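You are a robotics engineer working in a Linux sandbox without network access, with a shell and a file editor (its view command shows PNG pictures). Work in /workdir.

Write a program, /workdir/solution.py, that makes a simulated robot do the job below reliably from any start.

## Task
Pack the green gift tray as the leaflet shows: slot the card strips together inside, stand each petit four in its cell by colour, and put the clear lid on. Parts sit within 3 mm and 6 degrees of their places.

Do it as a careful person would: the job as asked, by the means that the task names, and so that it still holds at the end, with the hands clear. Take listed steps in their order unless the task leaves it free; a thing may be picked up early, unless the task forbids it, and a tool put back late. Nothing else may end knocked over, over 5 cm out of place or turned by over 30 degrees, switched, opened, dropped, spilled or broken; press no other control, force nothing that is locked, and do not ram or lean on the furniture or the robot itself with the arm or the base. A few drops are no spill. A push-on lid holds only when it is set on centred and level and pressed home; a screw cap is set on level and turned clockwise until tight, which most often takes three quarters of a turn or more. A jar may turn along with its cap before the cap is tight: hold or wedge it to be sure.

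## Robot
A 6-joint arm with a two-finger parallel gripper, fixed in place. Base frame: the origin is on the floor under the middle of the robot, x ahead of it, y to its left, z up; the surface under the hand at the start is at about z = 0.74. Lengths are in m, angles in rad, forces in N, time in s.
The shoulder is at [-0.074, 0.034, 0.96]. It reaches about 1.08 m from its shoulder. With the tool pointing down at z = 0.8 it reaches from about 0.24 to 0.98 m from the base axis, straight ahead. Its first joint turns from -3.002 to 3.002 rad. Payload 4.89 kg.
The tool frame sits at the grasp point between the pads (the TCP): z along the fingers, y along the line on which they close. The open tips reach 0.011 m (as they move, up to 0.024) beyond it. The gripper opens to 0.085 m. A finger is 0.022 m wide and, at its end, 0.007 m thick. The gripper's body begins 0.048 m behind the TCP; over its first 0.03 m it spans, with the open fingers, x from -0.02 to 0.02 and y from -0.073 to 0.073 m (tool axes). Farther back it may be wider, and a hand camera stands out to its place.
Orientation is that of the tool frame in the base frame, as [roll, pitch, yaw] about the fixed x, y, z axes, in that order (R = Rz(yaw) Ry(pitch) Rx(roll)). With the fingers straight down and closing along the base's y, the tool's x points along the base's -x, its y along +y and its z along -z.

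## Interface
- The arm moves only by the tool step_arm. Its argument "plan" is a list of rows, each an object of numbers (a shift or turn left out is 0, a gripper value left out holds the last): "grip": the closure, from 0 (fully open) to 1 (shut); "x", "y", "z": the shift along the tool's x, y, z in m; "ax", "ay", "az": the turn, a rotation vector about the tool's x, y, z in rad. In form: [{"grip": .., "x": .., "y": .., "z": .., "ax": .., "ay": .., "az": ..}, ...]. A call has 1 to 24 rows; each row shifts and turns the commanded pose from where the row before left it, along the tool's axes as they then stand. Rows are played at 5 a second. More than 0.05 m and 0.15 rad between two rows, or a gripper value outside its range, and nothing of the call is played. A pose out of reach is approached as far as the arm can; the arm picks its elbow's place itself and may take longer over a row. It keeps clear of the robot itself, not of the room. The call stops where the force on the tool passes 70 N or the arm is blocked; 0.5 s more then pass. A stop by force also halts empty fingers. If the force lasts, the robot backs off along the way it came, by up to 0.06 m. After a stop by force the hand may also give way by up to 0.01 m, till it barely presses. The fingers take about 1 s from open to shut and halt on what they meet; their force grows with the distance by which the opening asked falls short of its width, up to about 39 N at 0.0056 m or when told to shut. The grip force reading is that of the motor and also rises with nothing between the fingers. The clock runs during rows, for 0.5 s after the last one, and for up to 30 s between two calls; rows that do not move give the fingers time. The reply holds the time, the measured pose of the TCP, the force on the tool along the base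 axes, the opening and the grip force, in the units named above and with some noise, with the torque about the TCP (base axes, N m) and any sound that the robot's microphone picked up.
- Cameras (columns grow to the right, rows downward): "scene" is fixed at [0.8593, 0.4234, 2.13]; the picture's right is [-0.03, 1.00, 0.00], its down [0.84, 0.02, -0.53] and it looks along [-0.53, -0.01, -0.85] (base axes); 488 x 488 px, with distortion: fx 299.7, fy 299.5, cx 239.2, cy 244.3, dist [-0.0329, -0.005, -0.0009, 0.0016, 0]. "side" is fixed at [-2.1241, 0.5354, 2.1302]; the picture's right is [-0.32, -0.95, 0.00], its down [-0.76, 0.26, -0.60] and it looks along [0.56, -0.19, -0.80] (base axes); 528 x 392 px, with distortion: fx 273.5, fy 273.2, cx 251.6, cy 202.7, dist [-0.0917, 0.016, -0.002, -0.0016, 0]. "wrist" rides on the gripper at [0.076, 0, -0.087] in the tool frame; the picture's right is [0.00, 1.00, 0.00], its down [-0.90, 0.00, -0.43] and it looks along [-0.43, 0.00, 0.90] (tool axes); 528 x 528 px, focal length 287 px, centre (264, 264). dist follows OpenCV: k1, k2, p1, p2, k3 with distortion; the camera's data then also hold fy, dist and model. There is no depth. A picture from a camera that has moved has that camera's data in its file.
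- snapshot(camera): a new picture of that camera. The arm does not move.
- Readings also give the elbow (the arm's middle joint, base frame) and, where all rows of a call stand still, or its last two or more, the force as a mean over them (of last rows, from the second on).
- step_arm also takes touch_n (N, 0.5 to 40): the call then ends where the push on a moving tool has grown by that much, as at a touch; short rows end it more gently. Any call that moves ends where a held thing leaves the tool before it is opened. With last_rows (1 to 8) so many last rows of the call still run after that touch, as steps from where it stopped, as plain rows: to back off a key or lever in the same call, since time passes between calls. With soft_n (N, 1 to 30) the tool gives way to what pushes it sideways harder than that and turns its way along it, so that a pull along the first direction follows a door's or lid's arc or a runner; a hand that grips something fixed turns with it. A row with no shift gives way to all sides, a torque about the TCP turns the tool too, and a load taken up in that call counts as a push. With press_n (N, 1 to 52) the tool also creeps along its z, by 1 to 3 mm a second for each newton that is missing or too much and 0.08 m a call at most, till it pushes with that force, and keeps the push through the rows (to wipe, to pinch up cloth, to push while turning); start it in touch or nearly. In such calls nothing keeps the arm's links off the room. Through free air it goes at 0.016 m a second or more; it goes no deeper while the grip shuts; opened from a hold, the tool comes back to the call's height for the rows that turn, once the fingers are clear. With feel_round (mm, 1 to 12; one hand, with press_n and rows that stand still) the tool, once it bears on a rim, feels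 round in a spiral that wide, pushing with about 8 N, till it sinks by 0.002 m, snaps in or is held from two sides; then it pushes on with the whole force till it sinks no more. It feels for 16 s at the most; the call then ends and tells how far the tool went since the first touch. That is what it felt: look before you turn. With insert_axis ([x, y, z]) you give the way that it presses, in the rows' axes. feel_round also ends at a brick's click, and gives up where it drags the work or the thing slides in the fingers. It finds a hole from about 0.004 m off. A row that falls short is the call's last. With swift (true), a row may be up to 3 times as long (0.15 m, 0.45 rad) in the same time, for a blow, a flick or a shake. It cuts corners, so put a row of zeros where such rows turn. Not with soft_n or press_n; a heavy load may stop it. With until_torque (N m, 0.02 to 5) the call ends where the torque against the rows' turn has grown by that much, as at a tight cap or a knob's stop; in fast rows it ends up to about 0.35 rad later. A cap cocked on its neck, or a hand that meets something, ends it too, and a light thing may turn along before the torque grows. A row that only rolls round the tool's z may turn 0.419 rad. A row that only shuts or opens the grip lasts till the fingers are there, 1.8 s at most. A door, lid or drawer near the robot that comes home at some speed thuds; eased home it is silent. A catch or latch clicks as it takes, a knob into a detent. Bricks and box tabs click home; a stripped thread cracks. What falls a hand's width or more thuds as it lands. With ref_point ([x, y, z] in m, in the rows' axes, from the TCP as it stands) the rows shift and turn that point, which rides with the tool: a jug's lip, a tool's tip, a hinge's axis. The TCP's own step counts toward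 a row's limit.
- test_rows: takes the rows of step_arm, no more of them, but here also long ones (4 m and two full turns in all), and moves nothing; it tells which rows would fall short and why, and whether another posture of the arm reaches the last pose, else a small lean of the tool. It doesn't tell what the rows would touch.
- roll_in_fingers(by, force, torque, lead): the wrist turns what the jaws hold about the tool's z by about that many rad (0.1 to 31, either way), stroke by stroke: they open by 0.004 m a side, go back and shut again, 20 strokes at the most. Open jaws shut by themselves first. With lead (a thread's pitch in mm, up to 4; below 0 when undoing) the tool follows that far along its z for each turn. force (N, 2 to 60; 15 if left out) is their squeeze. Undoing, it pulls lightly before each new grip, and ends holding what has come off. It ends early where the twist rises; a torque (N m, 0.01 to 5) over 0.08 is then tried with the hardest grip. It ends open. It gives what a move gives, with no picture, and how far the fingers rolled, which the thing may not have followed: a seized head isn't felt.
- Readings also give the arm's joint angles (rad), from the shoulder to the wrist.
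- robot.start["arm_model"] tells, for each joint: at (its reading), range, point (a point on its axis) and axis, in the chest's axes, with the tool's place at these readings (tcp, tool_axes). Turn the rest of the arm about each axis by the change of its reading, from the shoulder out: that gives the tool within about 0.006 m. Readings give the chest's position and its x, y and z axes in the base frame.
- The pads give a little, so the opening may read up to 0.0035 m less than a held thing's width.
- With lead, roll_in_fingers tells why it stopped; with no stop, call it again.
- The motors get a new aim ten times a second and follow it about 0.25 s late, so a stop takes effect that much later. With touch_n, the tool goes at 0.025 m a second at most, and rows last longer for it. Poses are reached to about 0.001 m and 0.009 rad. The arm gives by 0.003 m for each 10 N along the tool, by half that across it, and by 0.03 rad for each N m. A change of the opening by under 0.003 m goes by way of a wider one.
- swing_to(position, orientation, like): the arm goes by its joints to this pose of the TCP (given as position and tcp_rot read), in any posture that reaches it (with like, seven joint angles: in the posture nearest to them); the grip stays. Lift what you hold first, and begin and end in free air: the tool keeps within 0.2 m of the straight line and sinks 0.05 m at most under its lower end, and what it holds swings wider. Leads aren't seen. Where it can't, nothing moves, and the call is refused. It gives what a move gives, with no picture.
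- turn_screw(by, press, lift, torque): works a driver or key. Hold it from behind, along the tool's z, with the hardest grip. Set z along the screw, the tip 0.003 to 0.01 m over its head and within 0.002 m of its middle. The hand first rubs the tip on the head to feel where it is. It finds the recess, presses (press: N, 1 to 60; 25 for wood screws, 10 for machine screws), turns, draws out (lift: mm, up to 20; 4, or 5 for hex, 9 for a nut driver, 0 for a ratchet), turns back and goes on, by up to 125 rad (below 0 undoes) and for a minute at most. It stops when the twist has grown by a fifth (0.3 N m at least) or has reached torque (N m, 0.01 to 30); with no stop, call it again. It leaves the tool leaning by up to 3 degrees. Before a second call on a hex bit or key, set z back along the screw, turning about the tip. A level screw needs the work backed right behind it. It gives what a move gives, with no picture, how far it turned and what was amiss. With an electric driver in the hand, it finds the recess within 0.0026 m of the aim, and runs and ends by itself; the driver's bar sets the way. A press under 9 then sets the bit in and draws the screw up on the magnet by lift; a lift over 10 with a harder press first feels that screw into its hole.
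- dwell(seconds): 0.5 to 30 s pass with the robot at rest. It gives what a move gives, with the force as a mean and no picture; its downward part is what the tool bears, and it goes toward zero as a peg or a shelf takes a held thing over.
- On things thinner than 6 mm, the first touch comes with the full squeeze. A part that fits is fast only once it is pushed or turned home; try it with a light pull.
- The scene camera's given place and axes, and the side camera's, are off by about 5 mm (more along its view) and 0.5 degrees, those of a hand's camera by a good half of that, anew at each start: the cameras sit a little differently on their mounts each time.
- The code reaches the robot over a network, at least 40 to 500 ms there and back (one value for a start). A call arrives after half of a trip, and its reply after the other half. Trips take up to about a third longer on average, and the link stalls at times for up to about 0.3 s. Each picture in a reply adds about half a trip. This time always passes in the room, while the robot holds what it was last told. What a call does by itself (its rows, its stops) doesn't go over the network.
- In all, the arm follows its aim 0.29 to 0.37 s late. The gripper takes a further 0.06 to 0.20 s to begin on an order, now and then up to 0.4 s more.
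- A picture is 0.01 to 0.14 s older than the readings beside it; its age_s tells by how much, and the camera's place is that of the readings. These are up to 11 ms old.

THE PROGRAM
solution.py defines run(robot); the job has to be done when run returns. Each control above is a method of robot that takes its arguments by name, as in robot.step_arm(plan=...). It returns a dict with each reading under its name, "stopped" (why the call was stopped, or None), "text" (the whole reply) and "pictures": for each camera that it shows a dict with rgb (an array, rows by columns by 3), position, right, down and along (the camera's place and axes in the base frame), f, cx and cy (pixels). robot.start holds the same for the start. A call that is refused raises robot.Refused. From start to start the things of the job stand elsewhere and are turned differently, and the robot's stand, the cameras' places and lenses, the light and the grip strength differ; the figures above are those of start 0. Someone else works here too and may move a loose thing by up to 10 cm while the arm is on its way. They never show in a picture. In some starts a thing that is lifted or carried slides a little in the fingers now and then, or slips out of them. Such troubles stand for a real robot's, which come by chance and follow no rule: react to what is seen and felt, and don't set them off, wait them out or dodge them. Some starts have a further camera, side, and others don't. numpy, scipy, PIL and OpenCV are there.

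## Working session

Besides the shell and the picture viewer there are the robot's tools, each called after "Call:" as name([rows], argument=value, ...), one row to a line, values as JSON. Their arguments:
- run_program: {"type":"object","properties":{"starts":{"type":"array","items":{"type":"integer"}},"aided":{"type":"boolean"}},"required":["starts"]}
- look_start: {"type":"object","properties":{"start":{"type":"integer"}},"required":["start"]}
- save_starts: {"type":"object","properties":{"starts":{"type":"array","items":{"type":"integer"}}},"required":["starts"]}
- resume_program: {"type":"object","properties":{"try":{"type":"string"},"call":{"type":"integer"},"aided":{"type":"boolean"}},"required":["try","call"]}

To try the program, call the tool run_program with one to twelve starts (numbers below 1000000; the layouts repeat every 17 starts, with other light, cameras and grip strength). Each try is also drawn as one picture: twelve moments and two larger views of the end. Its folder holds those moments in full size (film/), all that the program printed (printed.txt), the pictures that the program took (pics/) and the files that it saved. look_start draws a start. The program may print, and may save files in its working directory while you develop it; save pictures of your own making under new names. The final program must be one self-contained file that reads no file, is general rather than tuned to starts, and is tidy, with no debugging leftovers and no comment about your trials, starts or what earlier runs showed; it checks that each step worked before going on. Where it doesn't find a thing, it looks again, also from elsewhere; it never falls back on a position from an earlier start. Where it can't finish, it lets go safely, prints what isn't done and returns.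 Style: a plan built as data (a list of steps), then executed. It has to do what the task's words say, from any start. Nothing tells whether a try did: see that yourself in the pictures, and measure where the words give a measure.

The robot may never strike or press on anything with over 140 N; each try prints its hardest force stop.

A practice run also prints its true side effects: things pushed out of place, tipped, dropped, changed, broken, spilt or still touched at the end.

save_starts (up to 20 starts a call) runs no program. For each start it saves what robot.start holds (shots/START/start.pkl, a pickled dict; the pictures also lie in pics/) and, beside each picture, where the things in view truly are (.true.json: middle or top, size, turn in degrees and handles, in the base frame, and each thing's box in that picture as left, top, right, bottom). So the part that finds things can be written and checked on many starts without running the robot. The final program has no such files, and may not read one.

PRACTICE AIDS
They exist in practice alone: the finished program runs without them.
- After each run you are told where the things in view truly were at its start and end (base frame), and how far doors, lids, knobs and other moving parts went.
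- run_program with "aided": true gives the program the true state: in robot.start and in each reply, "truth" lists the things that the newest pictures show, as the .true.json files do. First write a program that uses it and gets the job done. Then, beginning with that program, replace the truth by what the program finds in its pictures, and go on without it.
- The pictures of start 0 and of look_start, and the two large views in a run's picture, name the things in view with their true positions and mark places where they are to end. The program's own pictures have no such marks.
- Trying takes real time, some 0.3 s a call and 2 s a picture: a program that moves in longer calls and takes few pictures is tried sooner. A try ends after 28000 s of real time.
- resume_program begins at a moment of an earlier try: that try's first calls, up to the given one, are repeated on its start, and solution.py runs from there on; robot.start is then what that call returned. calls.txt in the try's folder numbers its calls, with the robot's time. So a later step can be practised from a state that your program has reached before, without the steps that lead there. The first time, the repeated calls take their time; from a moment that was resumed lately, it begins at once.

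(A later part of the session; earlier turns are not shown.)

```bash
cd /workdir && sed -n 1,380p src/d_job.py
```

```text
# ---------------------------------------------------------------- the job

# Views of the tray for checking the camera: (ahead of its middle, height, quarter turns, pitch).
CALIBRATION_VIEWS = [(0.09, 0.82, -1, 0), (0, 0.91, -1, 0), (0, 1.05, 0, 0), (-0.1, 0.87, 0, -0.35),
                     (0.02, 0.88, 0, 0.35), (0, 0.91, 1, 0), (0.09, 0.82, 1, 0)]
STRIP_GRIP = {"long": (-0.045, 0, 0.0085), "short": (0.027, 0, 0.0085)}     # the TCP from a strip's place
# A strip is barely shorter than the tray is wide, so one lower corner goes in first and meets its wall:
# (that corner's distance ahead of its place, its height over the floor, how far it dips under the other).
STRIP_PATH = [(-0.003, 0.036, 0.009), (-0.003, 0.0153, 0.009), (0.001, 0.0153, 0.009),
              (0.002, 0.0153, 0), (0.0015, -0.003, 0)]
SPARE_SPOT = (0.0, -0.135)            # bare table beside the rack, in the rack's axes
BENCH_SPOTS = [(-0.05, -0.01), (0.03, -0.01), (0.11, -0.01)]                # on the empty rack


def strip_block(kind, strip):
    return Block(strip, (STRIP_LENGTH[kind] / 2, 0), STRIP_THICKNESS / 2)


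def cake_block(cake):
    return Block(raised(cake, 0.002), (0, 0), CAKE_WIDTH / 2 + 0.0005)


class Workplace:
    """What is known of the table, how to look at it, and how to take hold of things."""

    def __init__(self, robot):
        self.arm = Arm(robot)
        self.table = self.tray = self.rack = self.lid = None
        self.racked = []              # (kind, place) of the strips that stand in the rack
        self.slotted = {}             # (kind, x) of the strips in the tray: how far each is twisted
        self.loose = []               # (colour, place) of the upright petits fours outside the tray
        self.cells = {}               # as read_cells gives them
        self.held = None              # the kind of thing in the hand, and the pose in that thing's axes
        self.lost = None              # the kind of thing that went astray, and about where

    # ------------------------------------------------------------ what stands where

    def slot(self, kind, x):
        return within(self.tray, x, 0, GRID_TOP, 0 if kind == "long" else QUARTER)

    def standing_strips(self):
        slotted = [(kind, within(self.slot(kind, x), 0, 0, 0, twist)) for (kind, x), twist in self.slotted.items()]
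        return [strip_block(*strip) for strip in self.racked + slotted]

    def standing_cakes(self):
        packed = [(found[0], within(self.tray, *cell + found[1], FLOOR + CAKE_HEIGHT))
                  for cell, found in self.cells.items() if found]
        return self.loose + packed

    def blocks(self, but=None):
        """Everything that the hand must keep clear of, but a petit four at a given place."""
        walls = [Block(within(self.tray, *side * way * (TRAY_HALF + 0.0015), WALL[:, 1].max()), TRAY_HALF * way[::-1], 0.0015)
                 for way in np.eye(2) for side in (-1, 1)]
        cakes = [cake_block(cake) for _, cake in self.standing_cakes() if but is None or apart(cake, but) > 0.015]
        return walls + cakes + self.standing_strips() + [
            Block(place_at(TABLE_MIDDLE, TABLE), (2, 2), 0), Block(raised(self.tray, FLOOR), TRAY_HALF + 0.009, 0),
            Block(raised(self.rack, RACK_HEIGHT), RACK_HALF, 0), Block(self.lid, LID_HALF, 0),
            Block(raised(self.lid, KNOT_HEIGHT), BOW_HALF, 0)]

    def on_rack(self, place):
        return box(*to_local(self.rack, place[:3])[:2], *RACK_HALF)

    def cell_of(self, place):
        x, y, _ = to_local(self.tray, place[:3])
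        return next((cell for cell in CELLS if box(x - cell[0], y - cell[1], CELL / 2 + 0.001, CELL / 2 + 0.001)), None)

    # ------------------------------------------------------------ looking

    def look_from(self, pose, stride=0.04):
        self.arm.travel(self.arm.leaning_out(pose), stride)
        return self.arm.look(self.table)

    def look_down(self, position, height):
        return self.look_from(place_at(position, height, self.arm.polar(position)[1]))

    def survey(self, lean=-0.1):
        """Look over the table from high up, for the rough places of everything."""
        arm, views = self.arm, []
        arm.rise(1.0, 0.04)
        if not self.held:
            arm.grip(FULL_OPENING)
        for bearing in np.radians([85, 47, 12]):
            arm.travel(place_at(arm.pivot, 1.18, bearing, lean, ahead=0.5))
            views.append(arm.look(self.table))
        for name, find in (("tray", find_tray), ("rack", find_rack), ("lid", find_lid)):
            before = getattr(self, name)
            place = before if self.held and self.held[0] == name else find(views, TABLE_MIDDLE, 0.7)
            if place is None:
                if lean < -0.2:
                    raise Trouble(f"the {name} is nowhere to be seen")
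                return self.survey(lean - 0.12)
            if name == "tray" and before is not None:
                place[3] = nearest_turn(place[3], before[3])
            setattr(self, name, place)
        self.table, self.loose = self.table or find_table(views, self.rack), []
        for view in views:
            self.note_cakes(view, TABLE_MIDDLE, 0.7, forget=0)
        log('survey', mm(self.tray), mm(self.rack), mm(self.lid), [(c, mm(p[:2])) for c, p in self.loose])  #DBG
        return views

    def note_cakes(self, view, centre, half, forget=0.03):
        """Take note of the upright petits fours round a position, and forget any that are gone from it."""
        self.loose = [(colour, cake) for colour, cake in self.loose if apart(cake, centre) > forget]
        found = find_cakes(view, place_at(centre, TABLE + 0.002 + CAKE_HEIGHT), (half, half))
        found = [cake for cake in found if not self.on_rack(cake[1]) and self.cell_of(cake[1]) is None]
        if not self.racked and apart(centre, self.rack) < half + 0.15:
            found += find_cakes(view, raised(self.rack, RACK_HEIGHT + CAKE_HEIGHT), RACK_HALF)
        for colour, cake in found:
            self.loose = [other for other in self.loose if apart(other[1], cake) > 0.028] + [(colour, cake)]

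    def look_at_tray(self, pose_for, stride=0.04):
        """A view from the pose that pose_for() gives for the tray's place, once that place is confirmed."""
        for attempt in range(4):
            view = self.look_from(pose_for(), stride)
            tray = fit_tray(view, self.tray)
            log('tray', None if tray is None else mm((tray - self.tray)[[0, 1, 3]]))  #DBG
            if tray is not None and apart(tray, self.tray) < 0.006 and abs(tray[3] - self.tray[3]) < 0.05:
                self.tray = tray
                return view
            if tray is None:
                view = self.look_from(place_at(self.tray, 1.0 + 0.03 * attempt, self.tray[3] + QUARTER), stride)
                rough = find_tray([view], self.tray, 0.35)
                if rough is None:
                    self.survey()
                    continue
                rough[3] = nearest_turn(rough[3], self.tray[3])
                tray = fit_tray(view, rough)
                tray = rough if tray is None else tray
            self.tray = tray
        raise Trouble("the tray is not clearly seen")

    def inspect(self):
        """Look at what is in the tray."""
        view = self.look_at_tray(lambda: place_at(self.tray, 0.93, self.tray[3] + QUARTER))
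        for kind, x in self.slotted:
            self.note_strip(view, kind, x)
        self.cells = read_cells(view, self.tray)
        log('inspect', mm(list(self.slotted.values())), {(round(c[0] / CELL + 2.5), int(c[1] > 0)): f and (f[0][0], mm(f[1])) for c, f in self.cells.items()})  #DBG
        return view

    def note_strip(self, view, kind, x):
        seen = fit_line(view, self.slot(kind, x), STRIP_LENGTH[kind] / 2, 0.014)
        log('  line', kind, None if seen is None else mm(relative(self.slot(kind, x), seen)[[1, 3]])) if (kind, x) not in self.slotted else 0  #DBG
        if seen is not None and apart(seen, self.slot(kind, x)) < 0.003:
            self.slotted[kind, x] = relative(self.slot(kind, x), seen)[3]

    def look_at_rack(self):
        for _ in range(2):
            view = self.look_from(place_at(self.rack, 1.05, self.rack[3], ahead=0.02))
            rough = find_rack([view], self.rack, 0.35)
            rack = None if rough is None else fit_rack(view, rough)
            if rack is not None:
                self.rack, self.racked = rack, find_strips(view, rack)
                log('rack', mm(rack[[0, 1, 3]]), ''.join(k[0] for k, _ in self.racked))  #DBG
                return
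            self.survey()
        raise Trouble("the rack is not clearly seen")

    def known_things(self, kind):
        return self.standing_strips() if kind in STRIP_LENGTH else [cake_block(c) for _, c in self.standing_cakes()]

    def best_fit(self, kinds, view_sets, centre, reach, ruled_out=()):
        fits = [(kind, *fit_fallen(views, kind, self.known_things(kind) + list(ruled_out), centre, reach))
                for views in view_sets for kind in kinds]
        kind, place, score = max(fits, key=lambda fit: fit[2])
        log('fit', len(view_sets[0]), kind, mm(place[:3]), np.degrees(place[3:]).round().tolist(), 'up', axes_of(place)[:, 2].round(2).tolist(), score)  #DBG
        return (kind, place) if score > 0.05 else None

    def sightings(self, kinds, near):
        """Spots where a fallen thing may be: a given one, then those seen round it, then those seen anywhere."""
        yield near
        ruled_out = []
        for look, centre, reach in ((lambda: [self.look_down(near, 1.0)], near, 0.25), (self.survey, TABLE_MIDDLE, 0.65)):
            view_sets = [[view] for view in look()]
            for _ in range(3):
                found = self.best_fit(kinds, view_sets, centre, reach, ruled_out)
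                if found is None:
                    break
                yield found[1]
                ruled_out.append(Block(place_at(found[1], found[1][2] + 0.013), (0, 0), 0.03))

    def find_fallen(self, kinds, near):
        """The kind and exact place of a fallen thing, confirmed from three sides."""
        self.arm.grip(FULL_OPENING)
        height, reach = (0.93, 0.12) if "long" in kinds else (0.85, 0.04)
        for spot in self.sightings(kinds, near):
            for _ in range(2):
                bearing = self.arm.polar(spot)[1]
                views = [self.look_from(place_at(spot, height, bearing + turn, ahead=-0.02)) for turn in (2.1, 0, -2.1)]
                found = self.best_fit(kinds, [views], spot, reach)
                if found is None:
                    break
                if apart(found[1], spot) < 0.7 * reach:
                    return found
                spot = found[1]
        raise Trouble("what has fallen is nowhere to be seen")

    # ------------------------------------------------------------ taking and letting go

    def take(self, kind, thing, grip):
        """Come down along the fingers onto a thing, grip it, check the grip and lift."""
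        arm, beyond = self.arm, 0.003 * grip.lands
        way = [*grip.by_way_of, within(grip.pose, 0, 0, -beyond)]
        arm.grip(grip.opening)
        arm.travel(within(way[0], 0, 0, 0.028))
        left = arm.feel(way, 2.5, 0.002 if grip.lands or grip.by_way_of else 0.004)
        log('take', kind, mm(grip.pose), grip.opening, 'left', mm(left))  #DBG
        if left > 0.002 + 2 * beyond:
            raise Trouble("the fingers met something on the way down")
        self.shut(kind, thing, grip)
        arm.move(raised(arm.aim, 0.02), 0.005)

    def shut(self, kind, thing, grip):
        arm = self.arm
        arm.grip(0)
        if not max(grip.width - 0.004, 0.001) < arm.opening < grip.width + 0.003:
            arm.grip(grip.opening)
            raise Trouble(f"the fingers did not get the {kind} one")
        self.held = kind, relative(squared(relative(arm.pose, thing)), np.zeros(6))

    def holding_at(self, place):
        """The pose that brings the held thing to a place."""
        return within(place, *self.held[1])

    def held_place(self, pose):
        return within(pose, *relative(self.held[1], np.zeros(6)))

    def check_hold(self):
        if self.arm.opening < 0.001:
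            raise Trouble("the held thing has slipped out")

    def set_down(self, pose, leeway=0.008):
        """Carry the held thing to a pose and lower it till it stands."""
        self.arm.travel(raised(pose, 0.02), 0.03)
        left = self.arm.feel([raised(pose, -leeway)], 2)
        log('set_down', mm(left - leeway))  #DBG
        self.check_hold()

    def let_go(self, margin=0.01):
        self.check_hold()
        self.arm.grip(self.arm.opening + margin)
        self.held = None
        self.arm.move(raised(self.arm.aim, 0.04), 0.01)


class Job(Workplace):
    """The steps that pack the tray, each with its test, and the ways to put right what went wrong."""

    calibrated = closed = False
    lid_home = None

    # ------------------------------------------------------------ getting ready

    def is_calibrated(self):
        return self.calibrated

    def calibrate(self):
        """Find everything, then how the camera sits on its mount from views all round the tray."""
        self.survey()
        self.look_at_tray(lambda: place_at(self.tray, 1.05, self.tray[3] + QUARTER))
        views = [self.look_from(place_at(self.tray, height, self.tray[3] + QUARTER * (1 + turn), pitch, ahead))
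                 for ahead, height, turn, pitch in CALIBRATION_VIEWS]
        mount, tray, worst = fit_mount(views, self.tray)
        log('mount', mm(mount), mm(tray), worst)  #DBG
        if worst > 0.8:
            raise Trouble("the views of the tray do not agree")
        self.arm.mount, self.tray, self.calibrated = mount, tray, True

    def tidy(self):
        """After a trouble: free the hand, and see to whatever has gone astray."""
        arm = self.arm
        if self.held and arm.opening < 0.001:
            self.lost, self.held = (self.held[0], self.held_place(arm.aim)), None
        arm.rise(TRAVEL_HEIGHT)
        if self.held:
            kind = self.held[0]
            (self.put_lid_back if kind == "lid" else self.lay_strip_aside if kind in STRIP_LENGTH else self.bench_cake)()
        if self.lost and self.lost[0] not in STRIP_LENGTH:
            (kind, near), self.lost = self.lost, None
            self.retrieve_lid(near) if kind == "lid" else self.retrieve_cake(kind, near)

    # ------------------------------------------------------------ the strips

    def is_slotted(self, kind, x):
        return abs(self.slotted.get((kind, x), np.inf)) < 0.06

    def slot_strip(self, kind, x):
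        if (kind, x) in self.slotted:
            return self.straighten(kind, x)
        self.take_strip(kind)
        short_of = self.lower_strip(kind, x)
        for _ in range(2):
            if short_of > 0.008:
                self.regrip_strip()
                short_of = self.lower_strip(kind, x)
        if short_of > 0.008:
            raise Trouble("the strip does not go in")
        self.let_go()
        self.lost = kind, self.slot(kind, x)
        if abs(short_of) > 0.002:
            self.press_home(kind, x)
        self.note_strip(self.inspect(), kind, x)
        if (kind, x) not in self.slotted:
            raise Trouble("the strip is not seen in its place")
        self.lost = None

    def strip_grip(self, kind, strip):
        return Grip(within(strip, *STRIP_GRIP[kind]), 0.014, STRIP_THICKNESS)

    def take_strip(self, kind):
        """Take a strip that has gone astray, else the nearest one in the rack."""
        self.look_at_rack()
        strips = [place for other, place in self.racked if other == kind]
        wanted = sum(other == kind and (other, x) not in self.slotted for other, x in STRIPS)
        if len(strips) < wanted:
            return self.pick_up_strip(kind, self.lost[1] if self.lost else (self.rack + self.tray) / 2)
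        strip = min(strips, key=lambda place: self.arm.polar(place)[0])
        view = self.look_from(raised(self.strip_grip(kind, strip).pose, 0.08))
        piece = STRIP_GRIP[kind][0] - STRIP_GRIP["short"][0]
        seen = fit_line(view, within(strip, piece), STRIP_LENGTH["short"] / 2, 0.01)
        seen = None if seen is None else fit_end(view, within(seen, -piece), kind)
        if seen is None:
            raise Trouble("the strip is not where it was")
        self.take(kind, seen, self.strip_grip(kind, seen))
        self.racked = [other for other in self.racked if other[1] is not strip]

    def lower_strip(self, kind, x):
        """Lower the held strip into its place, one end first; tells how far short of the floor it stopped."""
        arm = self.arm
        view = self.look_at_tray(lambda: raised(self.holding_at(self.slot(kind, x)), 0.075), 0.03)
        self.check_hold()
        seen = fit_end(view, self.held_place(view.pose), kind)
        if seen is None:
            return np.inf
        self.held = kind, relative(seen, view.pose)
        end = STRIP_LENGTH[kind] / 2
        corners = [within(self.slot(kind, x), end + ahead, 0, height - STRIP_HEIGHT, 0, dip / (2 * end))
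                   for ahead, height, dip in STRIP_PATH]
        poses = [self.holding_at(within(corner, -end, 0, STRIP_HEIGHT)) for corner in corners]
        arm.move(poses[0], 0.02)
        short_of = arm.feel(poses[1:], 5) + STRIP_PATH[-1][1]
        log('short_of', mm(short_of))  #DBG
        return short_of

    def press_home(self, kind, x):
        """Push a strip down with the shut fingers, and feel that it is down."""
        self.arm.grip(0)
        pose = raised(self.slot(kind, x), tip_reach(0))
        self.arm.move(raised(pose, 0.016), 0.01)
        high = self.arm.feel([raised(pose, -0.004)], 5) - 0.004
        log('press_home', mm(high))  #DBG
        if abs(high) > 0.0025:
            raise Trouble("the strip does not go home")

    def straighten(self, kind, x):
        """Turn a twisted strip square by shutting the fingers on its end, just over the wall."""
        end = STRIP_LENGTH[kind] / 2
        opening = 2 * abs(self.slotted[kind, x]) * end + 0.01
        pose = within(self.slot(kind, x), -end - 0.004, 0, tip_reach(0) - 0.004)
        self.arm.grip(opening)
        self.arm.travel(raised(pose, 0.02))
        if not self.arm.feel([pose], 2):
            self.arm.grip(0)
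            self.arm.grip(0.008)
        self.inspect()

    def regrip_strip(self):
        """Stand the held strip on the table, loosen the fingers, and grip it anew in the usual way."""
        arm, kind = self.arm, self.held[0]
        self.set_down(self.holding_at(within(self.rack, *SPARE_SPOT, STRIP_HEIGHT)), 0.012)
        strip = self.held_place(arm.aim)
        strip = place_at(strip, TABLE + STRIP_HEIGHT, strip[3])
        arm.grip(0.007)
        self.held, self.lost = None, (kind, strip)
        grip = self.strip_grip(kind, strip)
        arm.move(grip.pose, 0.006)
        self.shut(kind, strip, grip)
```

```bash
cd /workdir && sed -n 380,700p src/d_job.py; cat src/z_dev.py
```

```text
    def lay_strip_aside(self):
        """Lay the held strip flat on the table beside the rack."""
        kind, spot = self.held[0], within(self.rack, *SPARE_SPOT)
        pose = self.held[1]
        self.set_down(within(spot, pose[0], 0, tip_reach(0) + 0.012, 0, 0, -0.3), 0.012)
        self.let_go(0.04)
        self.lost = kind, spot

    def pick_up_strip(self, kind, strip):
        """Get a fallen strip into the hand by its upper edge, standing it up against the rack if need be."""
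        for _ in range(6):
            self.lost = kind, strip
            _, strip = self.find_fallen([kind], strip)
            blocks, bearing, upright = self.blocks(), self.arm.polar(strip)[1], axes_of(strip)[2, 2] > 0
            pinch = best_grip(face_grips(kind, strip, 1 if upright else -1, bearing), blocks)
            across = best_grip(edge_grips(kind, strip), blocks)
            if pinch and (upright or not across):
                turn = nearest_turn(0, relative(strip, pinch.pose)[3])
                self.take(kind, within(strip, 0, 0, STRIP_HEIGHT / 2, turn), pinch)
                if upright:
                    return self.regrip_strip()
                self.lay_strip_aside()
                strip = self.lost[1]
            elif across:
                self.take(kind, strip, across)
                strip = self.tip_strip_up()
            else:
                raise Trouble("there is no room to grip the fallen strip")
        raise Trouble("the fallen strip does not stand up")

    def tip_strip_up(self):
        """Let the strip, held flat, tip over the rack's side so that it leans there with one end free."""
        kind, pose = self.held
        along = STRIP_LENGTH[kind] / 2 - RACK_HALF[0] - (0.033 if kind == "short" else 0.045)
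        strip = within(self.rack, along, -RACK_HALF[1] - 0.0035, RACK_HEIGHT + STRIP_THICKNESS / 2)
        ahead = -to_local(pose, np.zeros(3))[0]
        self.set_down(within(strip, ahead, 0, tip_reach(STRIP_HEIGHT) - 0.001))
        self.let_go(0.012)
        return strip

    # ------------------------------------------------------------ the petits fours

    def is_filled(self, cell):
        found = self.cells.get(cell)
        return bool(found) and found[0] == CELLS[cell] and np.hypot(*found[1]) < 0.002

    def fill_cell(self, cell):
        colour, middle = CELLS[cell], within(self.tray, *cell, FLOOR + CAKE_HEIGHT)
        if cell not in self.cells:
            self.take_cake(colour, self.choose_cake(colour))
            self.lower_cake(cell)
        elif self.cells[cell] and self.cells[cell][0] == colour:
            self.take_cake(colour, within(middle, *self.cells[cell][1]))
            self.lower_cake(cell)
        else:
            del self.cells[cell]
            self.right_cake(CAKE_COLOURS, middle)
        self.inspect()

    def spare_cakes(self, colour):
        """The upright petits fours of a colour that are not in a cell of that colour, those in the tray first."""
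        cakes = [cake for other, cake in self.standing_cakes() if other == colour != CELLS.get(self.cell_of(cake))]
        return sorted(cakes, key=lambda cake: (self.cell_of(cake) is None, self.arm.polar(cake)[0]))

    def choose_cake(self, colour):
        if not self.spare_cakes(colour):
            self.survey()
        if not self.spare_cakes(colour):
            self.right_cake([colour], self.tray)
        return self.spare_cakes(colour)[0]

    def take_cake(self, colour, cake):
        arm, cell = self.arm, self.cell_of(cake)
        arm.grip(0.046)
        bearing = arm.polar(cake)[1]
        views = [self.look_from(place_at(cake, 0.9, bearing, ahead=0.02))]
        if cell is None:
            self.note_cakes(views[0], cake, 0.16)
            cake = min((c for other, c in self.loose if other == colour), key=lambda c: apart(c, cake), default=None)
            if cake is None or apart(cake, views[0].pose) > 0.12:
                raise Trouble("the petit four is not where it was")
        views.append(self.look_from(place_at(cake, 0.83, bearing, ahead=-0.01)))
        seen = fit_ring(views, colour, place_at(cake, cake[2]), 0.005)
        log('ring', colour, None if seen is None else mm(seen[:3]), fit_ring.last)  #DBG
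        if seen is None:
            self.loose = [other for other in self.loose if other[1] is not cake]
            self.lost = colour, cake
            raise Trouble("the petit four is not clearly seen")
        if cell is not None:
            seen[2] = TABLE + FLOOR + CAKE_HEIGHT
        grip = self.cake_grip(raised(seen, -CAKE_HEIGHT / 2))
        self.take(colour, place_at(seen, seen[2], grip.pose[3]), grip)
        self.loose = [other for other in self.loose if apart(other[1], seen) > 0.02]
        self.cells.pop(cell, None)

    def cake_grip(self, middle):
        arm = self.arm
        if self.cell_of(middle) and middle[2] < TABLE + FLOOR + CAKE_WIDTH / 2 + 0.003:
            return cell_grip(self.tray, middle)
        grips = [grip._replace(pose=arm.leaning_out(grip.pose, tip_reach(grip.width)))
                 for grip in cake_grips(middle[:3], axes_of(middle)[:, 2], arm.polar(middle)[1])]
        grip = best_grip(grips, self.blocks(but=middle))
        if grip is None:
            raise Trouble("there is no room to grip the petit four")
        return grip

    def lower_cake(self, cell):
        """Bring the held petit four down into a cell as far as the fingers can go, and let it go."""
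        arm, colour = self.arm, self.held[0]

        def goal(x=cell[0]):
            return self.holding_at(within(self.tray, x, cell[1], FLOOR + CAKE_HEIGHT, QUARTER))

        view = self.look_at_tray(lambda: raised(goal(np.clip(cell[0], -0.07, 0.07)), 0.08), 0.03)
        self.check_hold()
        expected = self.held_place(view.pose)
        found = [cake for other, cake in find_cakes(view, expected, (0.028, 0.028)) if other == colour]
        seen = fit_ring([view], colour, found[0] if found else expected, 0.003, 0.15)
        log('in hand', len(found), None if seen is None else mm(relative(expected, seen)), fit_ring.last)  #DBG
        if seen is not None:
            if abs(relative(expected, seen)[4]) < 0.1:
                seen = fit_ring([view], colour, within(expected, *to_local(expected, seen[:3])), 0.002)
            log('  level', None if seen is None else mm(relative(expected, seen)), fit_ring.last)  #DBG
            if seen is not None:
                self.held = colour, relative(seen, view.pose)
        pose = goal()
        tips = to_base(pose, hand_points(CAKE_WIDTH))[:, 2].min()
        pose = raised(pose, max(TABLE + GRID_TOP + 0.001 - tips, 0))
        arm.move(raised(goal(), STRIP_HEIGHT + 0.006), 0.02, [raised(goal(), 0.06)])
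        left = arm.feel([pose], 2, 0.003)
        log('lower', mm(left), 'drop', mm(pose[2] - goal()[2]))  #DBG
        if left > 0.005:
            raise Trouble("the petit four met something on the way down")
        self.let_go(0.008)

    def retrieve_cake(self, colour, near):
        """Find a petit four that has gone astray, and have it stand upright."""
        self.inspect()
        self.note_cakes(self.look_down(near, 0.98), near, 0.25, forget=0.1)
        if sum(other == colour for other, _ in self.standing_cakes()) < list(CELLS.values()).count(colour):
            self.right_cake([colour], near)
            self.inspect()

    def right_cake(self, colours, near):
        """Take a fallen petit four to the empty rack and turn it there till it stands upright."""
        self.look_at_rack()
        for _ in range(6):
            colour, middle = self.find_fallen(colours, near)
            axis, colours = axes_of(middle)[:, 2], [colour]
            ahead = self.rack[3] + QUARTER
            on_bench = self.on_rack(middle) and abs(to_local(self.rack, middle[:3])[1]) < 0.05
            if on_bench and axis[2] > 0.9:
                self.loose.append((colour, place_at(middle, TABLE + RACK_HEIGHT + CAKE_HEIGHT)))
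                return
            if on_bench and (axis[2] < -0.9 or np.cos(heading(axis) - ahead) > 0.8):
                near = self.turn_cake(colour, middle, ahead if axis[2] < -0.9 else heading(axis))
            else:
                self.take(colour, within(middle, 0, 0, CAKE_HEIGHT / 2), self.cake_grip(middle))
                near = self.bench_cake()
        raise Trouble("the petit four does not stand up")

    def bench_cake(self):
        """Put the held petit four on the empty rack, its top toward the tray's side if it lies."""
        arm, colour = self.arm, self.held[0]
        spots = [within(self.rack, *spot, RACK_HEIGHT + CAKE_HEIGHT / 2) for spot in BENCH_SPOTS]
        spot = max(spots, key=lambda s: min([0.06] + [apart(s, cake) for _, cake in self.loose]))
        axis = axes_of(self.held_place(arm.aim))[:, 2]
        yaw = self.rack[3] + (0 if abs(axis[2]) > 0.95 else nearest_turn(QUARTER + arm.aim[3] - heading(axis), 0, 2 * np.pi))
        pose = place_at((0, 0), 0, yaw, arm.aim[4])
        pose[:3] = spot[:3] - within(self.held_place(pose), 0, 0, -CAKE_HEIGHT / 2)[:3]
        self.set_down(pose)
        self.let_go()
        if axis[2] > 0.95:
            self.loose.append((colour, raised(spot, CAKE_HEIGHT / 2)))
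        return spot

    def turn_cake(self, colour, middle, yaw):
        """Grip a petit four with the hand leaning one way and set it down leaning the other."""
        middle = place_at(middle, TABLE + RACK_HEIGHT + CAKE_WIDTH / 2)
        start, end = (within(place_at(middle, middle[2], yaw, pitch), 0, 0, tip_reach(CAKE_WIDTH) - 0.005)
                      for pitch in (0.96, -0.44))
        self.take(colour, within(start, 0, 0, -0.004), Grip(start, 0.046, CAKE_WIDTH))
        self.arm.move(raised(end, 0.02), 0.01)
        self.set_down(end)
        self.let_go()
        return middle

    # ------------------------------------------------------------ the lid

    def is_closed(self):
        return self.closed

    def take_lid(self, near, tilt_spread=FIXED):
        arm = self.arm
        arm.grip(0.04)
        rough = find_lid([self.look_down(near, 1.0)], near, 0.3)
        if rough is None:
            self.survey()
            rough = self.lid
        views = [self.look_from(place_at(rough, height, rough[3], ahead=ahead)) for height, ahead in ((0.96, 0.06), (0.88, -0.01))]
        askew = tilt_spread > FIXED
        lid = fit_lid(views, rough, 0.02 if askew else FIXED, tilt_spread)
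        log('lid', mm(rough), mm(lid))  #DBG
        if lid is None:
            raise Trouble("the lid is not clearly seen")
        if not askew:
            self.lid = lid
        self.take("lid", lid, Grip(within(lid, 0, 0, tip_reach(KNOT_WIDTH) + 0.0026), 0.038, KNOT_WIDTH))
        arm.rise(0.88)

    def close_lid(self):
        arm = self.arm
        self.take_lid(self.lid)

        def seat():
            return place_at(self.tray, TABLE + FLOOR + LID_HEIGHT, self.tray[3])

        for _ in range(3):
            view = self.look_at_tray(lambda: within(self.holding_at(seat()), -0.03, 0, 0.075), 0.03)
            self.check_hold()
            expected = self.held_place(view.pose)
            seen = fit_lid([view], expected, 0.002)
            log('lid in hand', None if seen is None else mm(relative(expected, seen)))  #DBG
            if seen is not None:
                self.held = "lid", relative(seen, view.pose)
            arm.move(raised(self.holding_at(seat()), 0.04), 0.02)
            short_of = arm.feel([raised(self.holding_at(seat()), -0.006)], 6) - 0.006
            log('lid short_of', mm(short_of))  #DBG
            if short_of < 0.005:
                break
            arm.rise(0.88, 0.01)
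        else:
            raise Trouble("the lid does not go on")
        arm.feel([raised(arm.aim, -0.008)], 18, 0.001)
        self.let_go(0.016)
        self.lost = "lid", seat()
        views = [self.look_from(place_at(self.tray, height, self.tray[3], ahead=ahead)) for height, ahead in ((0.88, -0.02), (0.96, 0.06))]
        lid, tray = fit_lid(views, seat(), 0.005, 0.05), fit_tray(views[0], self.tray)
        self.tray = self.tray if tray is None else tray
        log('lid end', None if lid is None else mm(relative(seat(), lid)))  #DBG
        if lid is None or (np.abs(relative(seat(), lid)) > [0.003, 0.003, 0.002, 0.03, 1, 0.04]).any():
            raise Trouble("the lid does not sit right")
        self.lost, self.closed = None, True

    def put_lid_back(self):
        self.arm.rise(0.88)
        self.arm.travel(raised(self.holding_at(self.lid), 0.075), 0.03)
        self.set_down(self.holding_at(self.lid))
        self.let_go(0.016)
        self.inspect()

    def retrieve_lid(self, near):
        self.lost = "lid", near
        self.take_lid(near, tilt_spread=0.2)
        self.lost = None
        self.put_lid_back()


# ---------------------------------------------------------------- the plan

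Step = namedtuple("Step", "what is_done do arguments")
MOST_TRIES = 8


def make_plan():
    """The steps in the leaflet's order."""
    plan = [Step("find the parts and check the camera", Job.is_calibrated, Job.calibrate, ())]
    plan += [Step(f"slot in the {kind} strip at {1000 * x:.0f} mm", Job.is_slotted, Job.slot_strip, (kind, x))
             for kind, x in STRIPS]
    plan += [Step(f"stand a {colour} petit four at ({1000 * cell[0]:.0f}, {1000 * cell[1]:.0f}) mm",
                  Job.is_filled, Job.fill_cell, (cell,))
             for colour in CAKE_COLOURS for cell in CELLS if CELLS[cell] == colour]
    return plan + [Step("put the lid on", Job.is_closed, Job.close_lid, ())]


def run(robot):
    """Keep doing the plan's first open step, tidying up after any trouble, till none is open."""
    robot = Recorder(robot)  #DBG
    job, plan = Job(robot), make_plan()  #FINAL
    job, plan = new_job(robot), make_plan()  #DBG
    globals().get('PRELUDE', id)(job)  #DBG
    tries = dict.fromkeys(plan, 0)
    troubled = False
    while True:
        open_steps = [step for step in plan if not step.is_done(job, *step.arguments)]
        if not open_steps or tries[open_steps[0]] >= MOST_TRIES:
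            break
        step = open_steps[0]
        keep(job)  #DBG
        try:
            if troubled:
                log('==== tidy')  #DBG
                job.tidy()
                troubled = False
            else:
                log('====', step.what)  #DBG
                tries[step] += 1
                step.do(job, *step.arguments)
        except (Trouble, robot.Refused) as trouble:
            log('TROUBLE', trouble)  #DBG
            tries[step] += troubled
            troubled = True
        except Exception:  #DBG
            import traceback; log('CRASH', traceback.format_exc()); print(traceback.format_exc()); break  #DBG
    if open_steps:
        job.arm.grip(job.arm.opening + 0.01)
        print("Not done:", "; ".join(step.what for step in open_steps))
    job.arm.rise(1.0, 0.04)
    print('tries', {s.what[:40]: n for s, n in tries.items() if n > 1})  #DBG


def mm(v):
    return None if v is None else np.round(np.asarray(v, float) * 1000, 1).tolist()


def log(*a):
    with open('log.txt', 'a') as f:
        print(*a, file=f)


class Recorder:
    def __init__(s, robot):
        s.r, s.start, s.n, s.Refused = robot, robot.start, 0, robot.Refused
        import pickle
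        pickle.dump({k: v for k, v in robot.start.items() if k != 'pictures'}, open('start.pkl', 'wb'))

    def __getattr__(s, name):
        def call(**k):
            s.n += 1
            r = getattr(s.r, name)(**k)
            if name == 'snapshot':
                log('  #%d pic' % s.n)
            elif 'position' in r:
                extra = r['text'].split('\n')
                extra = [l for l in extra if not any(l.startswith(x) for x in ('clock', 'position', 'tcp_rot', 'force', 'torque', 'gripper_width', 'grasp_force', 'joint angles', 'elbow', 'chest', 'joints allow'))]
                o = {a: b for a, b in k.items() if a != 'plan'}
                log('  #%d t%.1f n%d' % (s.n, r['clock'], len(k.get('plan', []))), o or '', mm(r['position']), r['tcp_rot'], 'F', r['force'], 'T', r['torque'], 'w', r['gripper_width'], r['grasp_force'], ' '.join(extra)[:200])
            return r
        return call


def keep(job):
    import pickle
    def plain(v):
        return tuple(v) if isinstance(v, Block) else v
    with open('states.pkl', 'ab') as f:
        pickle.dump((job.arm.robot.n, {k: plain(v) for k, v in vars(job).items() if k != 'arm'}, {k: v for k, v in vars(job.arm).items() if k not in ('robot', 'reading')}), f)


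def new_job(robot):
    if 'RESUME' not in globals():
        return Job(robot)
    import pickle, base64
    n, j, a = pickle.loads(base64.b64decode(RESUME))
    job, arm = Job.__new__(Job), Arm.__new__(Arm)
    vars(job).update(j); vars(arm).update(a); job.arm, arm.robot, robot.n = arm, robot, n
    job.table = job.table and Block(*job.table)
    arm.reading = robot.step_arm(plan=[{"z": 0.0}])
    log('mount', mm(arm.mount), mm(job.tray), 0); log('offset', mm(arm.offset))
    return job
```

```bash
cd /workdir && cat src/a_core.py
```

```text
"""Pack the gift tray as the leaflet shows: card strips, petits fours by colour, lid.

A "place" is an array [x, y, z, yaw, pitch, roll]. A "pose" is the place of the TCP, with x the way
the camera looks and z toward the wrist. Lengths are in m, angles in rad.
"""
from collections import namedtuple
from functools import cached_property, lru_cache

import cv2
import numpy as np
from scipy.ndimage import gaussian_filter1d, map_coordinates
from scipy.spatial.transform import Rotation

TABLE = 0.74
TABLE_MIDDLE = np.array([0.35, 0.35])
QUARTER = np.pi / 2
UP = np.array([0.0, 0.0, 1.0])
FIXED = 1e-6                          # the spread of a value that a fit must leave alone

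# The hand: the tool's axes in a pose's axes; the camera's place and its right, down and along
# axes (columns) in the tool's.
TOOL_AXES = np.diag([-1.0, 1.0, -1.0])
CAMERA_AT = np.array([0.0763, 0.0, -0.0866])
CAMERA_AXES = np.array([[0.0, -0.9025, -0.4307], [1.0, 0.0, 0.0], [0.0, -0.4307, 0.9025]])
FULL_OPENING = 0.085
TRAVEL_HEIGHT = 0.85

# The tray: half its inner length and width, and the outline of a wall's cross-section
# as (distance from the inner face, height over the table).
TRAY_HALF = np.array([0.144, 0.048])
WALL = np.array([[0.0, 4.3], [0.0, 23.8], [1.0, 23.8], [2.9, 21.0], [2.9, 4.3]]) / 1000
FLOOR = 0.004
CELL = 0.048

# A strip's place is the middle of its upper edge.
STRIP_LENGTH = {"long": 0.287, "short": 0.095}
STRIP_HEIGHT = 0.026
STRIP_THICKNESS = 0.002
RACK_HALF = np.array([0.156, 0.086])
RACK_HEIGHT = 0.014
RACKED_HEIGHT = 0.032                 # a racked strip's upper edge over the table

# A petit four's place is the middle of the ring piped on its top.
CAKE_COLOURS = ("brown", "pink", "green")
CAKE_WIDTH = 0.032
CAKE_HEIGHT = 0.031
RING_RADIUS = 0.00945

# The lid's place is the middle of the ribbon across its top.
LID_HALF = np.array([0.151, 0.055])
LID_HEIGHT = 0.0434
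RIBBON_HALF = (0.009, 0.0533)
BOW_HALF = (0.042, 0.012)
KNOT_WIDTH, KNOT_HEIGHT = 0.022, 0.019

# The leaflet: the strips' places in the tray, and each cell's colour by its middle.
GRID_TOP = FLOOR + STRIP_HEIGHT
STRIPS = [("long", 0.0)] + [("short", k * CELL) for k in range(-2, 3)]
ROWS = {0.02425: ("green", "pink", "brown", "green", "pink", "brown"),
        -0.02425: ("brown", "pink", "green", "brown", "pink", "green")}
CELLS = {((k - 2.5) * CELL, y): colour for y, row in ROWS.items() for k, colour in enumerate(row)}


# An upright, rounded box; its place is on its top.
Block = namedtuple("Block", "place half radius")


class Trouble(Exception):
    """A step did not work out."""


# ---------------------------------------------------------------- geometry

def heading(vector):
    return np.arctan2(vector[1], vector[0])


def nearest_turn(angle, to, period=np.pi):
    """The angle that equals `angle` up to whole periods and is closest to `to`."""
    return to + (angle - to + period / 2) % period - period / 2


def apart(a, b):
    return float(np.hypot(a[0] - b[0], a[1] - b[1]))


def place_at(position, height, yaw=0.0, pitch=0.0, ahead=0.0):
    """A place at a height over a position, or `ahead` of it along the yaw."""
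    return np.array([position[0] + ahead * np.cos(yaw), position[1] + ahead * np.sin(yaw),
                     height, yaw, pitch, 0.0])


def place_of(position, axes):
    return np.r_[position, Rotation.from_matrix(axes).as_euler("ZYX")]


def raised(place, by):
    return place + np.array([0, 0, by, 0, 0, 0])


def axes_of(place):
    return Rotation.from_euler("ZYX", np.asarray(place)[..., 3:]).as_matrix()


def to_base(place, points):
    return np.asarray(points, float) @ axes_of(place).T + place[:3]


def to_local(place, points):
    return (np.asarray(points, float) - place[:3]) @ axes_of(place)


def within(place, *local):
    """The place that has these first coordinates, and zeros for the rest, in the axes of `place`."""
    local = np.r_[local, np.zeros(6 - len(local))]
    return place_of(to_base(place, local[:3]), axes_of(place) @ axes_of(local))


def relative(place, other):
    """The other place in the axes of `place`."""
    return place_of(to_local(place, other[:3]), axes_of(place).T @ axes_of(other))


def tip_reach(opening):
    """How far the fingertips stand beyond the TCP."""
    return 0.024 - 0.013 * (opening / FULL_OPENING) ** 2.7


# ---------------------------------------------------------------- pictures

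@lru_cache(maxsize=None)
def clear_of_hand(opening_mm, size, focal):
    """1 for the pixels that the gripper does not cover at this opening."""
    half, tip = opening_mm / 2000, tip_reach(opening_mm / 1000)
    pad = [(x, y, z) for x in (-0.012, 0.012) for y, z in (
        (half - 0.0005, tip + 0.001), (half + 0.0085, tip + 0.001),
        (half + 0.016, tip - 0.02), (half - 0.0005, tip - 0.04))]
    link = [(x, y, z) for x in (-0.021, 0.021) for y, z in (
        (half + 0.002, tip - 0.04), (half + 0.03, tip - 0.038),
        (half + 0.002, -0.06), (0.075, -0.06))]
    clear = np.ones((size, size), np.uint8)
    clear[int(0.89 * size):] = 0
    for part in (pad, link):
        for side in (-1, 1):
            q = (np.array(part) * [1, side, 1] - CAMERA_AT) @ CAMERA_AXES
            outline = size / 2 + focal * q[:, :2] / q[:, 2:]
            cv2.fillConvexPoly(clear, cv2.convexHull(outline.astype(np.int32)), 0)
    clear[:3] = clear[:, :3] = clear[:, -3:] = 0
    return clear.astype(np.float32)


def sample(image, pixels):
    return map_coordinates(image, [pixels[..., 1], pixels[..., 0]], order=1, mode="nearest")


class View:
    """One picture of the wrist camera, with the camera's and the tool's pose."""

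    def __init__(self, picture, opening, offset, mount, table=None):
        self.rgb, self.table = picture["rgb"].astype(np.float32), table
        self.focal = picture["f"]
        self.middle = np.array([picture["cx"], picture["cy"]]) - 0.5
        self.given_axes = Rotation.from_matrix(
            np.stack([picture["right"], picture["down"], picture["along"]], 1)).as_matrix()
        self.given_at = np.array(picture["position"]) - offset
        tool = self.given_axes @ CAMERA_AXES.T
        self.pose = place_of(self.given_at - tool @ CAMERA_AT, tool @ TOOL_AXES)
        self.clear = clear_of_hand(round(opening * 1000), len(self.rgb), self.focal)
        self.set_mount(mount)

    def set_mount(self, mount):
        """Correct the camera's pose by its shift and turn on the mount."""
        self.at = self.given_at + self.given_axes @ mount[:3]
        self.axes = self.given_axes @ Rotation.from_rotvec(mount[3:]).as_matrix()

    def project(self, points):
        q = (points - self.at) @ self.axes
        return self.middle + self.focal * q[..., :2] / np.maximum(q[..., 2:], 1e-3)

    def sees(self, pixels):
        return sample(self.clear, pixels) > 0.99

    def from_above(self, image, place, half, step):
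        """`image` on the xy plane of `place` (columns along its x), and where it is seen."""
        x, y = (np.arange(-n, n + 1) * step for n in np.round(np.divide(half, step)).astype(int))
        grid = np.stack([*np.meshgrid(x, y), np.zeros((len(y), len(x)))], -1)
        pixels = self.project(to_base(place, grid)).astype(np.float32)
        seen = cv2.remap(self.clear, pixels, None, cv2.INTER_LINEAR) > 0.99
        return cv2.remap(image, pixels, None, cv2.INTER_LINEAR), seen

    @cached_property
    def tint(self):
        """Log ratios red/green and blue/green, and the green level."""
        r, g, b = np.moveaxis(cv2.GaussianBlur(self.rgb, (0, 0), 0.8) + 2, -1, 0)
        return np.log(r / g), np.log(b / g), g

    @cached_property
    def on_table(self):
        """1 for the pixels that show the table's working area or what lies on it."""
        rows, columns = np.indices(self.clear.shape)
        rays = np.dstack([columns - self.middle[0], rows - self.middle[1], 0 * rows + self.focal]) @ self.axes.T
        spots = self.at + rays * (TABLE - self.at[2]) / np.minimum(rays[..., 2:], -1)
        x, y, _ = np.moveaxis(to_local(self.table.place, spots), -1, 0)
        return self.clear * box(x, y, *self.table.half)

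    @cached_property
    def against_table(self):
        """The tint relative to the grey table top."""
        r, b, g = self.tint
        grey = (np.abs(r) < 0.16) & (np.abs(b) < 0.16) & (g > 55) & (self.on_table > 0)
        if grey.mean() < 0.01:
            return r, b, g / 120
        return r - np.median(r[grey]), b - np.median(b[grey]), g / np.median(g[grey])

    def mask(self, colour):
        if colour in SHADES:
            return SHADES[colour](*self.against_table).astype(np.float32)
        return COLOURS[colour](*self.tint).astype(np.float32)


COLOURS = {
    "gold": lambda r, b, g: (b < -0.25) & (r > 0) & (r < -0.6 * b) & (g > 25),
    "vivid": lambda r, b, g: (np.hypot(r, b) > 0.27) & (r > -0.28) & (r < 0.75) & ~(COLOURS["wood"](r, b, g) & (g > 70)),
    "wall": lambda r, b, g: (r < -0.28) & (b < -0.2),
    "wood": lambda r, b, g: (b < -0.24) & (r > -0.43 * b) & (r < -0.95 * b) & (g > 40),
    "red": lambda r, b, g: (r > 0.75) & (b < 0.4),
    "pink": lambda r, b, g: (r > 0.22) & (b > -0.03) & (g > 30),
    "green": lambda r, b, g: (r < -0.03) & (r > -0.42) & (b < -0.3) & (b < 1.5 * r) & (g > 45),
}
SHADES = {
    "card": lambda r, b, g: (r - b > 0.09) & (r - b < 0.5) & (r > 0.02) & (r < 0.22) & (b < 0) & (g > 0.6),
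    "brown": lambda r, b, g: (r > 0.15) & (r < 0.8) & (b > -0.75 * r) & (b < 0.1) & (g < 0.7),
}


def edge_search(image, pixels, normals, reach):
    """Distance along each normal to the steepest rise within `reach` pixels, and its slope."""
    along = np.arange(-reach - 2, reach + 2.01, 0.5)
    across = normals[:, ::-1] * [-1, 1]
    probe = (pixels[:, None, None] + normals[:, None, None] * along[:, None, None]
             + across[:, None, None] * np.arange(-2, 3)[:, None])
    slope = 2 * gaussian_filter1d(sample(image, probe).mean(2), 1.2, axis=1, order=1)
    rows, k = np.arange(len(pixels)), np.argmax(slope[:, 4:-4], 1) + 4
    before, peak, after = slope[rows, k - 1], slope[rows, k], slope[rows, k + 1]
    shift = 0.5 * (before - after) / np.minimum(before - 2 * peak + after, -1e-9)
    return along[k] + 0.5 * np.clip(shift, -1, 1), peak * (peak >= np.maximum(before, after))


class Edges:
    """Those points of a model's outline at `place` that are found as edges in a picture."""

    def __init__(self, view, image, place, points, tangents, rising, reach):
        pixels, ahead, bright = (view.project(to_base(place, points + 1e-3 * way))
                                 for way in (0, tangents, rising))
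        normals = (ahead - pixels)[:, ::-1] * [-1, 1]
        normals /= np.linalg.norm(normals, axis=1, keepdims=True)
        normals *= np.sign(((bright - pixels) * normals).sum(1, keepdims=True))
        shift, slope = edge_search(image, pixels, normals, reach)
        found = pixels + normals * shift[:, None]
        seen = view.sees(pixels) & view.sees(found + 3 * normals) & view.sees(found - 3 * normals)
        good = seen & (slope > 3)
        self.seen = seen.sum()
        self.points, self.found, self.normals = points[good], found[good], normals[good]

    def misfit(self, view, place):
        """Pixels between the found edges and those of the model at `place`."""
        return ((view.project(to_base(place, self.points)) - self.found) * self.normals).sum(1)


def solve(errors, state, scale, expected, spread):
    """Least squares that discounts errors above `scale`, with a prior on the state."""
    prior = 1 / np.asarray(spread, float) ** 2
    for round_ in range(7):
        now = errors(state)
        slopes = np.stack([errors(state + 1e-6 * e) - now for e in np.eye(len(state))], 1) / 1e-6
        weighted = slopes.T / (1 + (now / (scale * max(4 - round_, 1))) ** 2)
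        state = state - np.linalg.solve(weighted @ slopes + np.diag(prior),
                                        weighted @ now + prior * (state - expected))
    return state


def fit_outline(views, match, place, spread, reaches):
    """Move a place till its outline lies on the edges that match(view, place, reach) finds.

    Gives the place, the outline's points that then agree, and their share of those in view.
    """
    def errors(q):
        return np.concatenate([edges.misfit(view, q) for view, edges in zip(views, matches)])

    expected = place
    for reach in reaches:
        matches = [match(view, place, reach) for view in views]
        place = solve(errors, place, max(reach / 5, 0.6), expected, spread)
    agreeing = np.concatenate([edges.points for edges in matches])[np.abs(errors(place)) < 1.1]
    return place, agreeing, len(agreeing) / max(sum(edges.seen for edges in matches), 1)


def mosaic(views, layer, place, half, step):
    """The mean of layer(view) over the views, seen from above; 0 where no view shows it."""
    total = count = 0
    for view in views:
        image, seen = view.from_above(layer(view), place, half, step)
        total, count = total + image * seen, count + seen
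    return (total / np.maximum(count, 1)).astype(np.float32)


def best_match(layers, shapes, size, centre, step, yaws):
    """The place at which shapes(x, y), one weight map for each layer, score highest."""
    n = int(size / step)
    x, y = np.meshgrid(*[np.arange(-n, n + 1) * step] * 2)
    best = (-np.inf, None)
    for yaw in yaws:
        c, s = np.cos(yaw), np.sin(yaw)
        score = sum(cv2.filter2D(layer, -1, weights.astype(np.float32), borderType=cv2.BORDER_CONSTANT)
                    for layer, weights in zip(layers, shapes(c * x + s * y, c * y - s * x)))
        _, top, _, cell = cv2.minMaxLoc(score)
        if top > best[0]:
            shift = (np.array(cell) - np.array(score.shape[::-1]) // 2) * step
            best = (top, place_at(centre[:2] + shift, centre[2], yaw))
    return best


def box(x, y, half_x, half_y):
    return (np.abs(x) <= half_x) & (np.abs(y) <= half_y)


def share(region):
    return region / region.sum()


# ---------------------------------------------------------------- the tray

def tray_shapes(x, y):
    inside, wall, around = (box(x, y, *TRAY_HALF + grow) for grow in (-0.002, 0.008, 0.035))
    beyond = share(around & ~box(x, y, *TRAY_HALF + 0.015))
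    return share(inside) - beyond, share(wall & ~box(x, y, *TRAY_HALF - 0.006)) - beyond


def find_tray(views, centre, half):
    """The tray's rough place from its gold floor or vivid contents within green walls, or None."""
    plane, step = place_at(centre, TABLE + 0.015), 0.004
    layers = [mosaic(views, lambda v: v.mask(colour), plane, (half, half), step)
              for colour in ("vivid", "wall")]
    score, tray = best_match(layers, tray_shapes, 0.2, plane, step, np.radians(np.arange(0, 180, 3)))
    return place_at(tray, TABLE, nearest_turn(tray[3], heading(tray) - QUARTER)) if score > 0.62 else None


def wall_outline(eye, half, section, spots, ways):
    """Points on the outlines of four walls as an eye sees them, their tangents and bright sides."""
    outline = []
    for axis in (0, 1):
        normal, tangent = np.eye(3)[axis], np.eye(3)[1 - axis]
        for side in (-1, 1):
            bearing = (section[:, 0] + half[axis] - side * eye[axis]) / (eye[2] - section[:, 1])
            for outward in ways:
                corner = section[np.argmax(outward * bearing)]
                start = normal * side * (half[axis] + corner[0]) + corner[1] * UP
                outline += [(start + spot * tangent, tangent, normal * side * outward) for spot in spots[axis]]
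    return np.moveaxis(outline, 1, 0)


def match_tray(view, tray, reach):
    spots = np.r_[-36:-13:2, 14:37:2] / 1000, np.linspace(-0.13, 0.13, 40)
    outline = wall_outline(to_local(tray, view.at), TRAY_HALF, WALL, spots, (1, -1))
    return Edges(view, view.rgb[..., 0] - 0.55 * view.rgb[..., 1], tray, *outline, reach)


def fit_tray(view, tray):
    """The tray's exact place from one view and a rough place, or None."""
    tray, points, agreed = fit_outline([view], match_tray, tray, [0.02, 0.02, FIXED, 0.2, FIXED, FIXED],
                                       (10, 6, 3, 2))
    at_ends = np.abs(points[:, 0]) > 0.14
    log('fit_tray', round(agreed, 2), at_ends.sum(), (~at_ends).sum())  #DBG
    good = agreed > 0.35 and min(at_ends.sum(), (~at_ends).sum()) >= 14
    return place_at(tray, TABLE, tray[3]) if good else None


def fit_mount(views, tray):
    """The camera's error on its mount and the tray's place from views all round, and the worst misfit."""
    def errors(q):
        for view in views:
            view.set_mount(q[:6])
        return [edges.misfit(view, q[6:12]) + q[12] for view, edges in zip(views, matches)]

    state = expected = np.r_[np.zeros(6), tray, 0.0]
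    for reach, height_spread in ((9, 1e-5), (6, 1e-5), (4, 1e-4), (3, 3e-4), (2, 3e-4)):
        for view in views:
            view.set_mount(state[:6])
        matches = [match_tray(view, state[6:12], reach) for view in views]
        state = solve(lambda q: np.concatenate(errors(q)), state, reach / 5, expected,
                      [0.002] * 3 + [0.004] * 3 + [1, 1, height_spread, 1, FIXED, FIXED, 0.1])
    worst = max(np.percentile(np.abs(e), 60) if len(e) > 40 else np.inf for e in errors(state))
    return state[:6], place_at(state[6:8], TABLE, state[9]), worst
```

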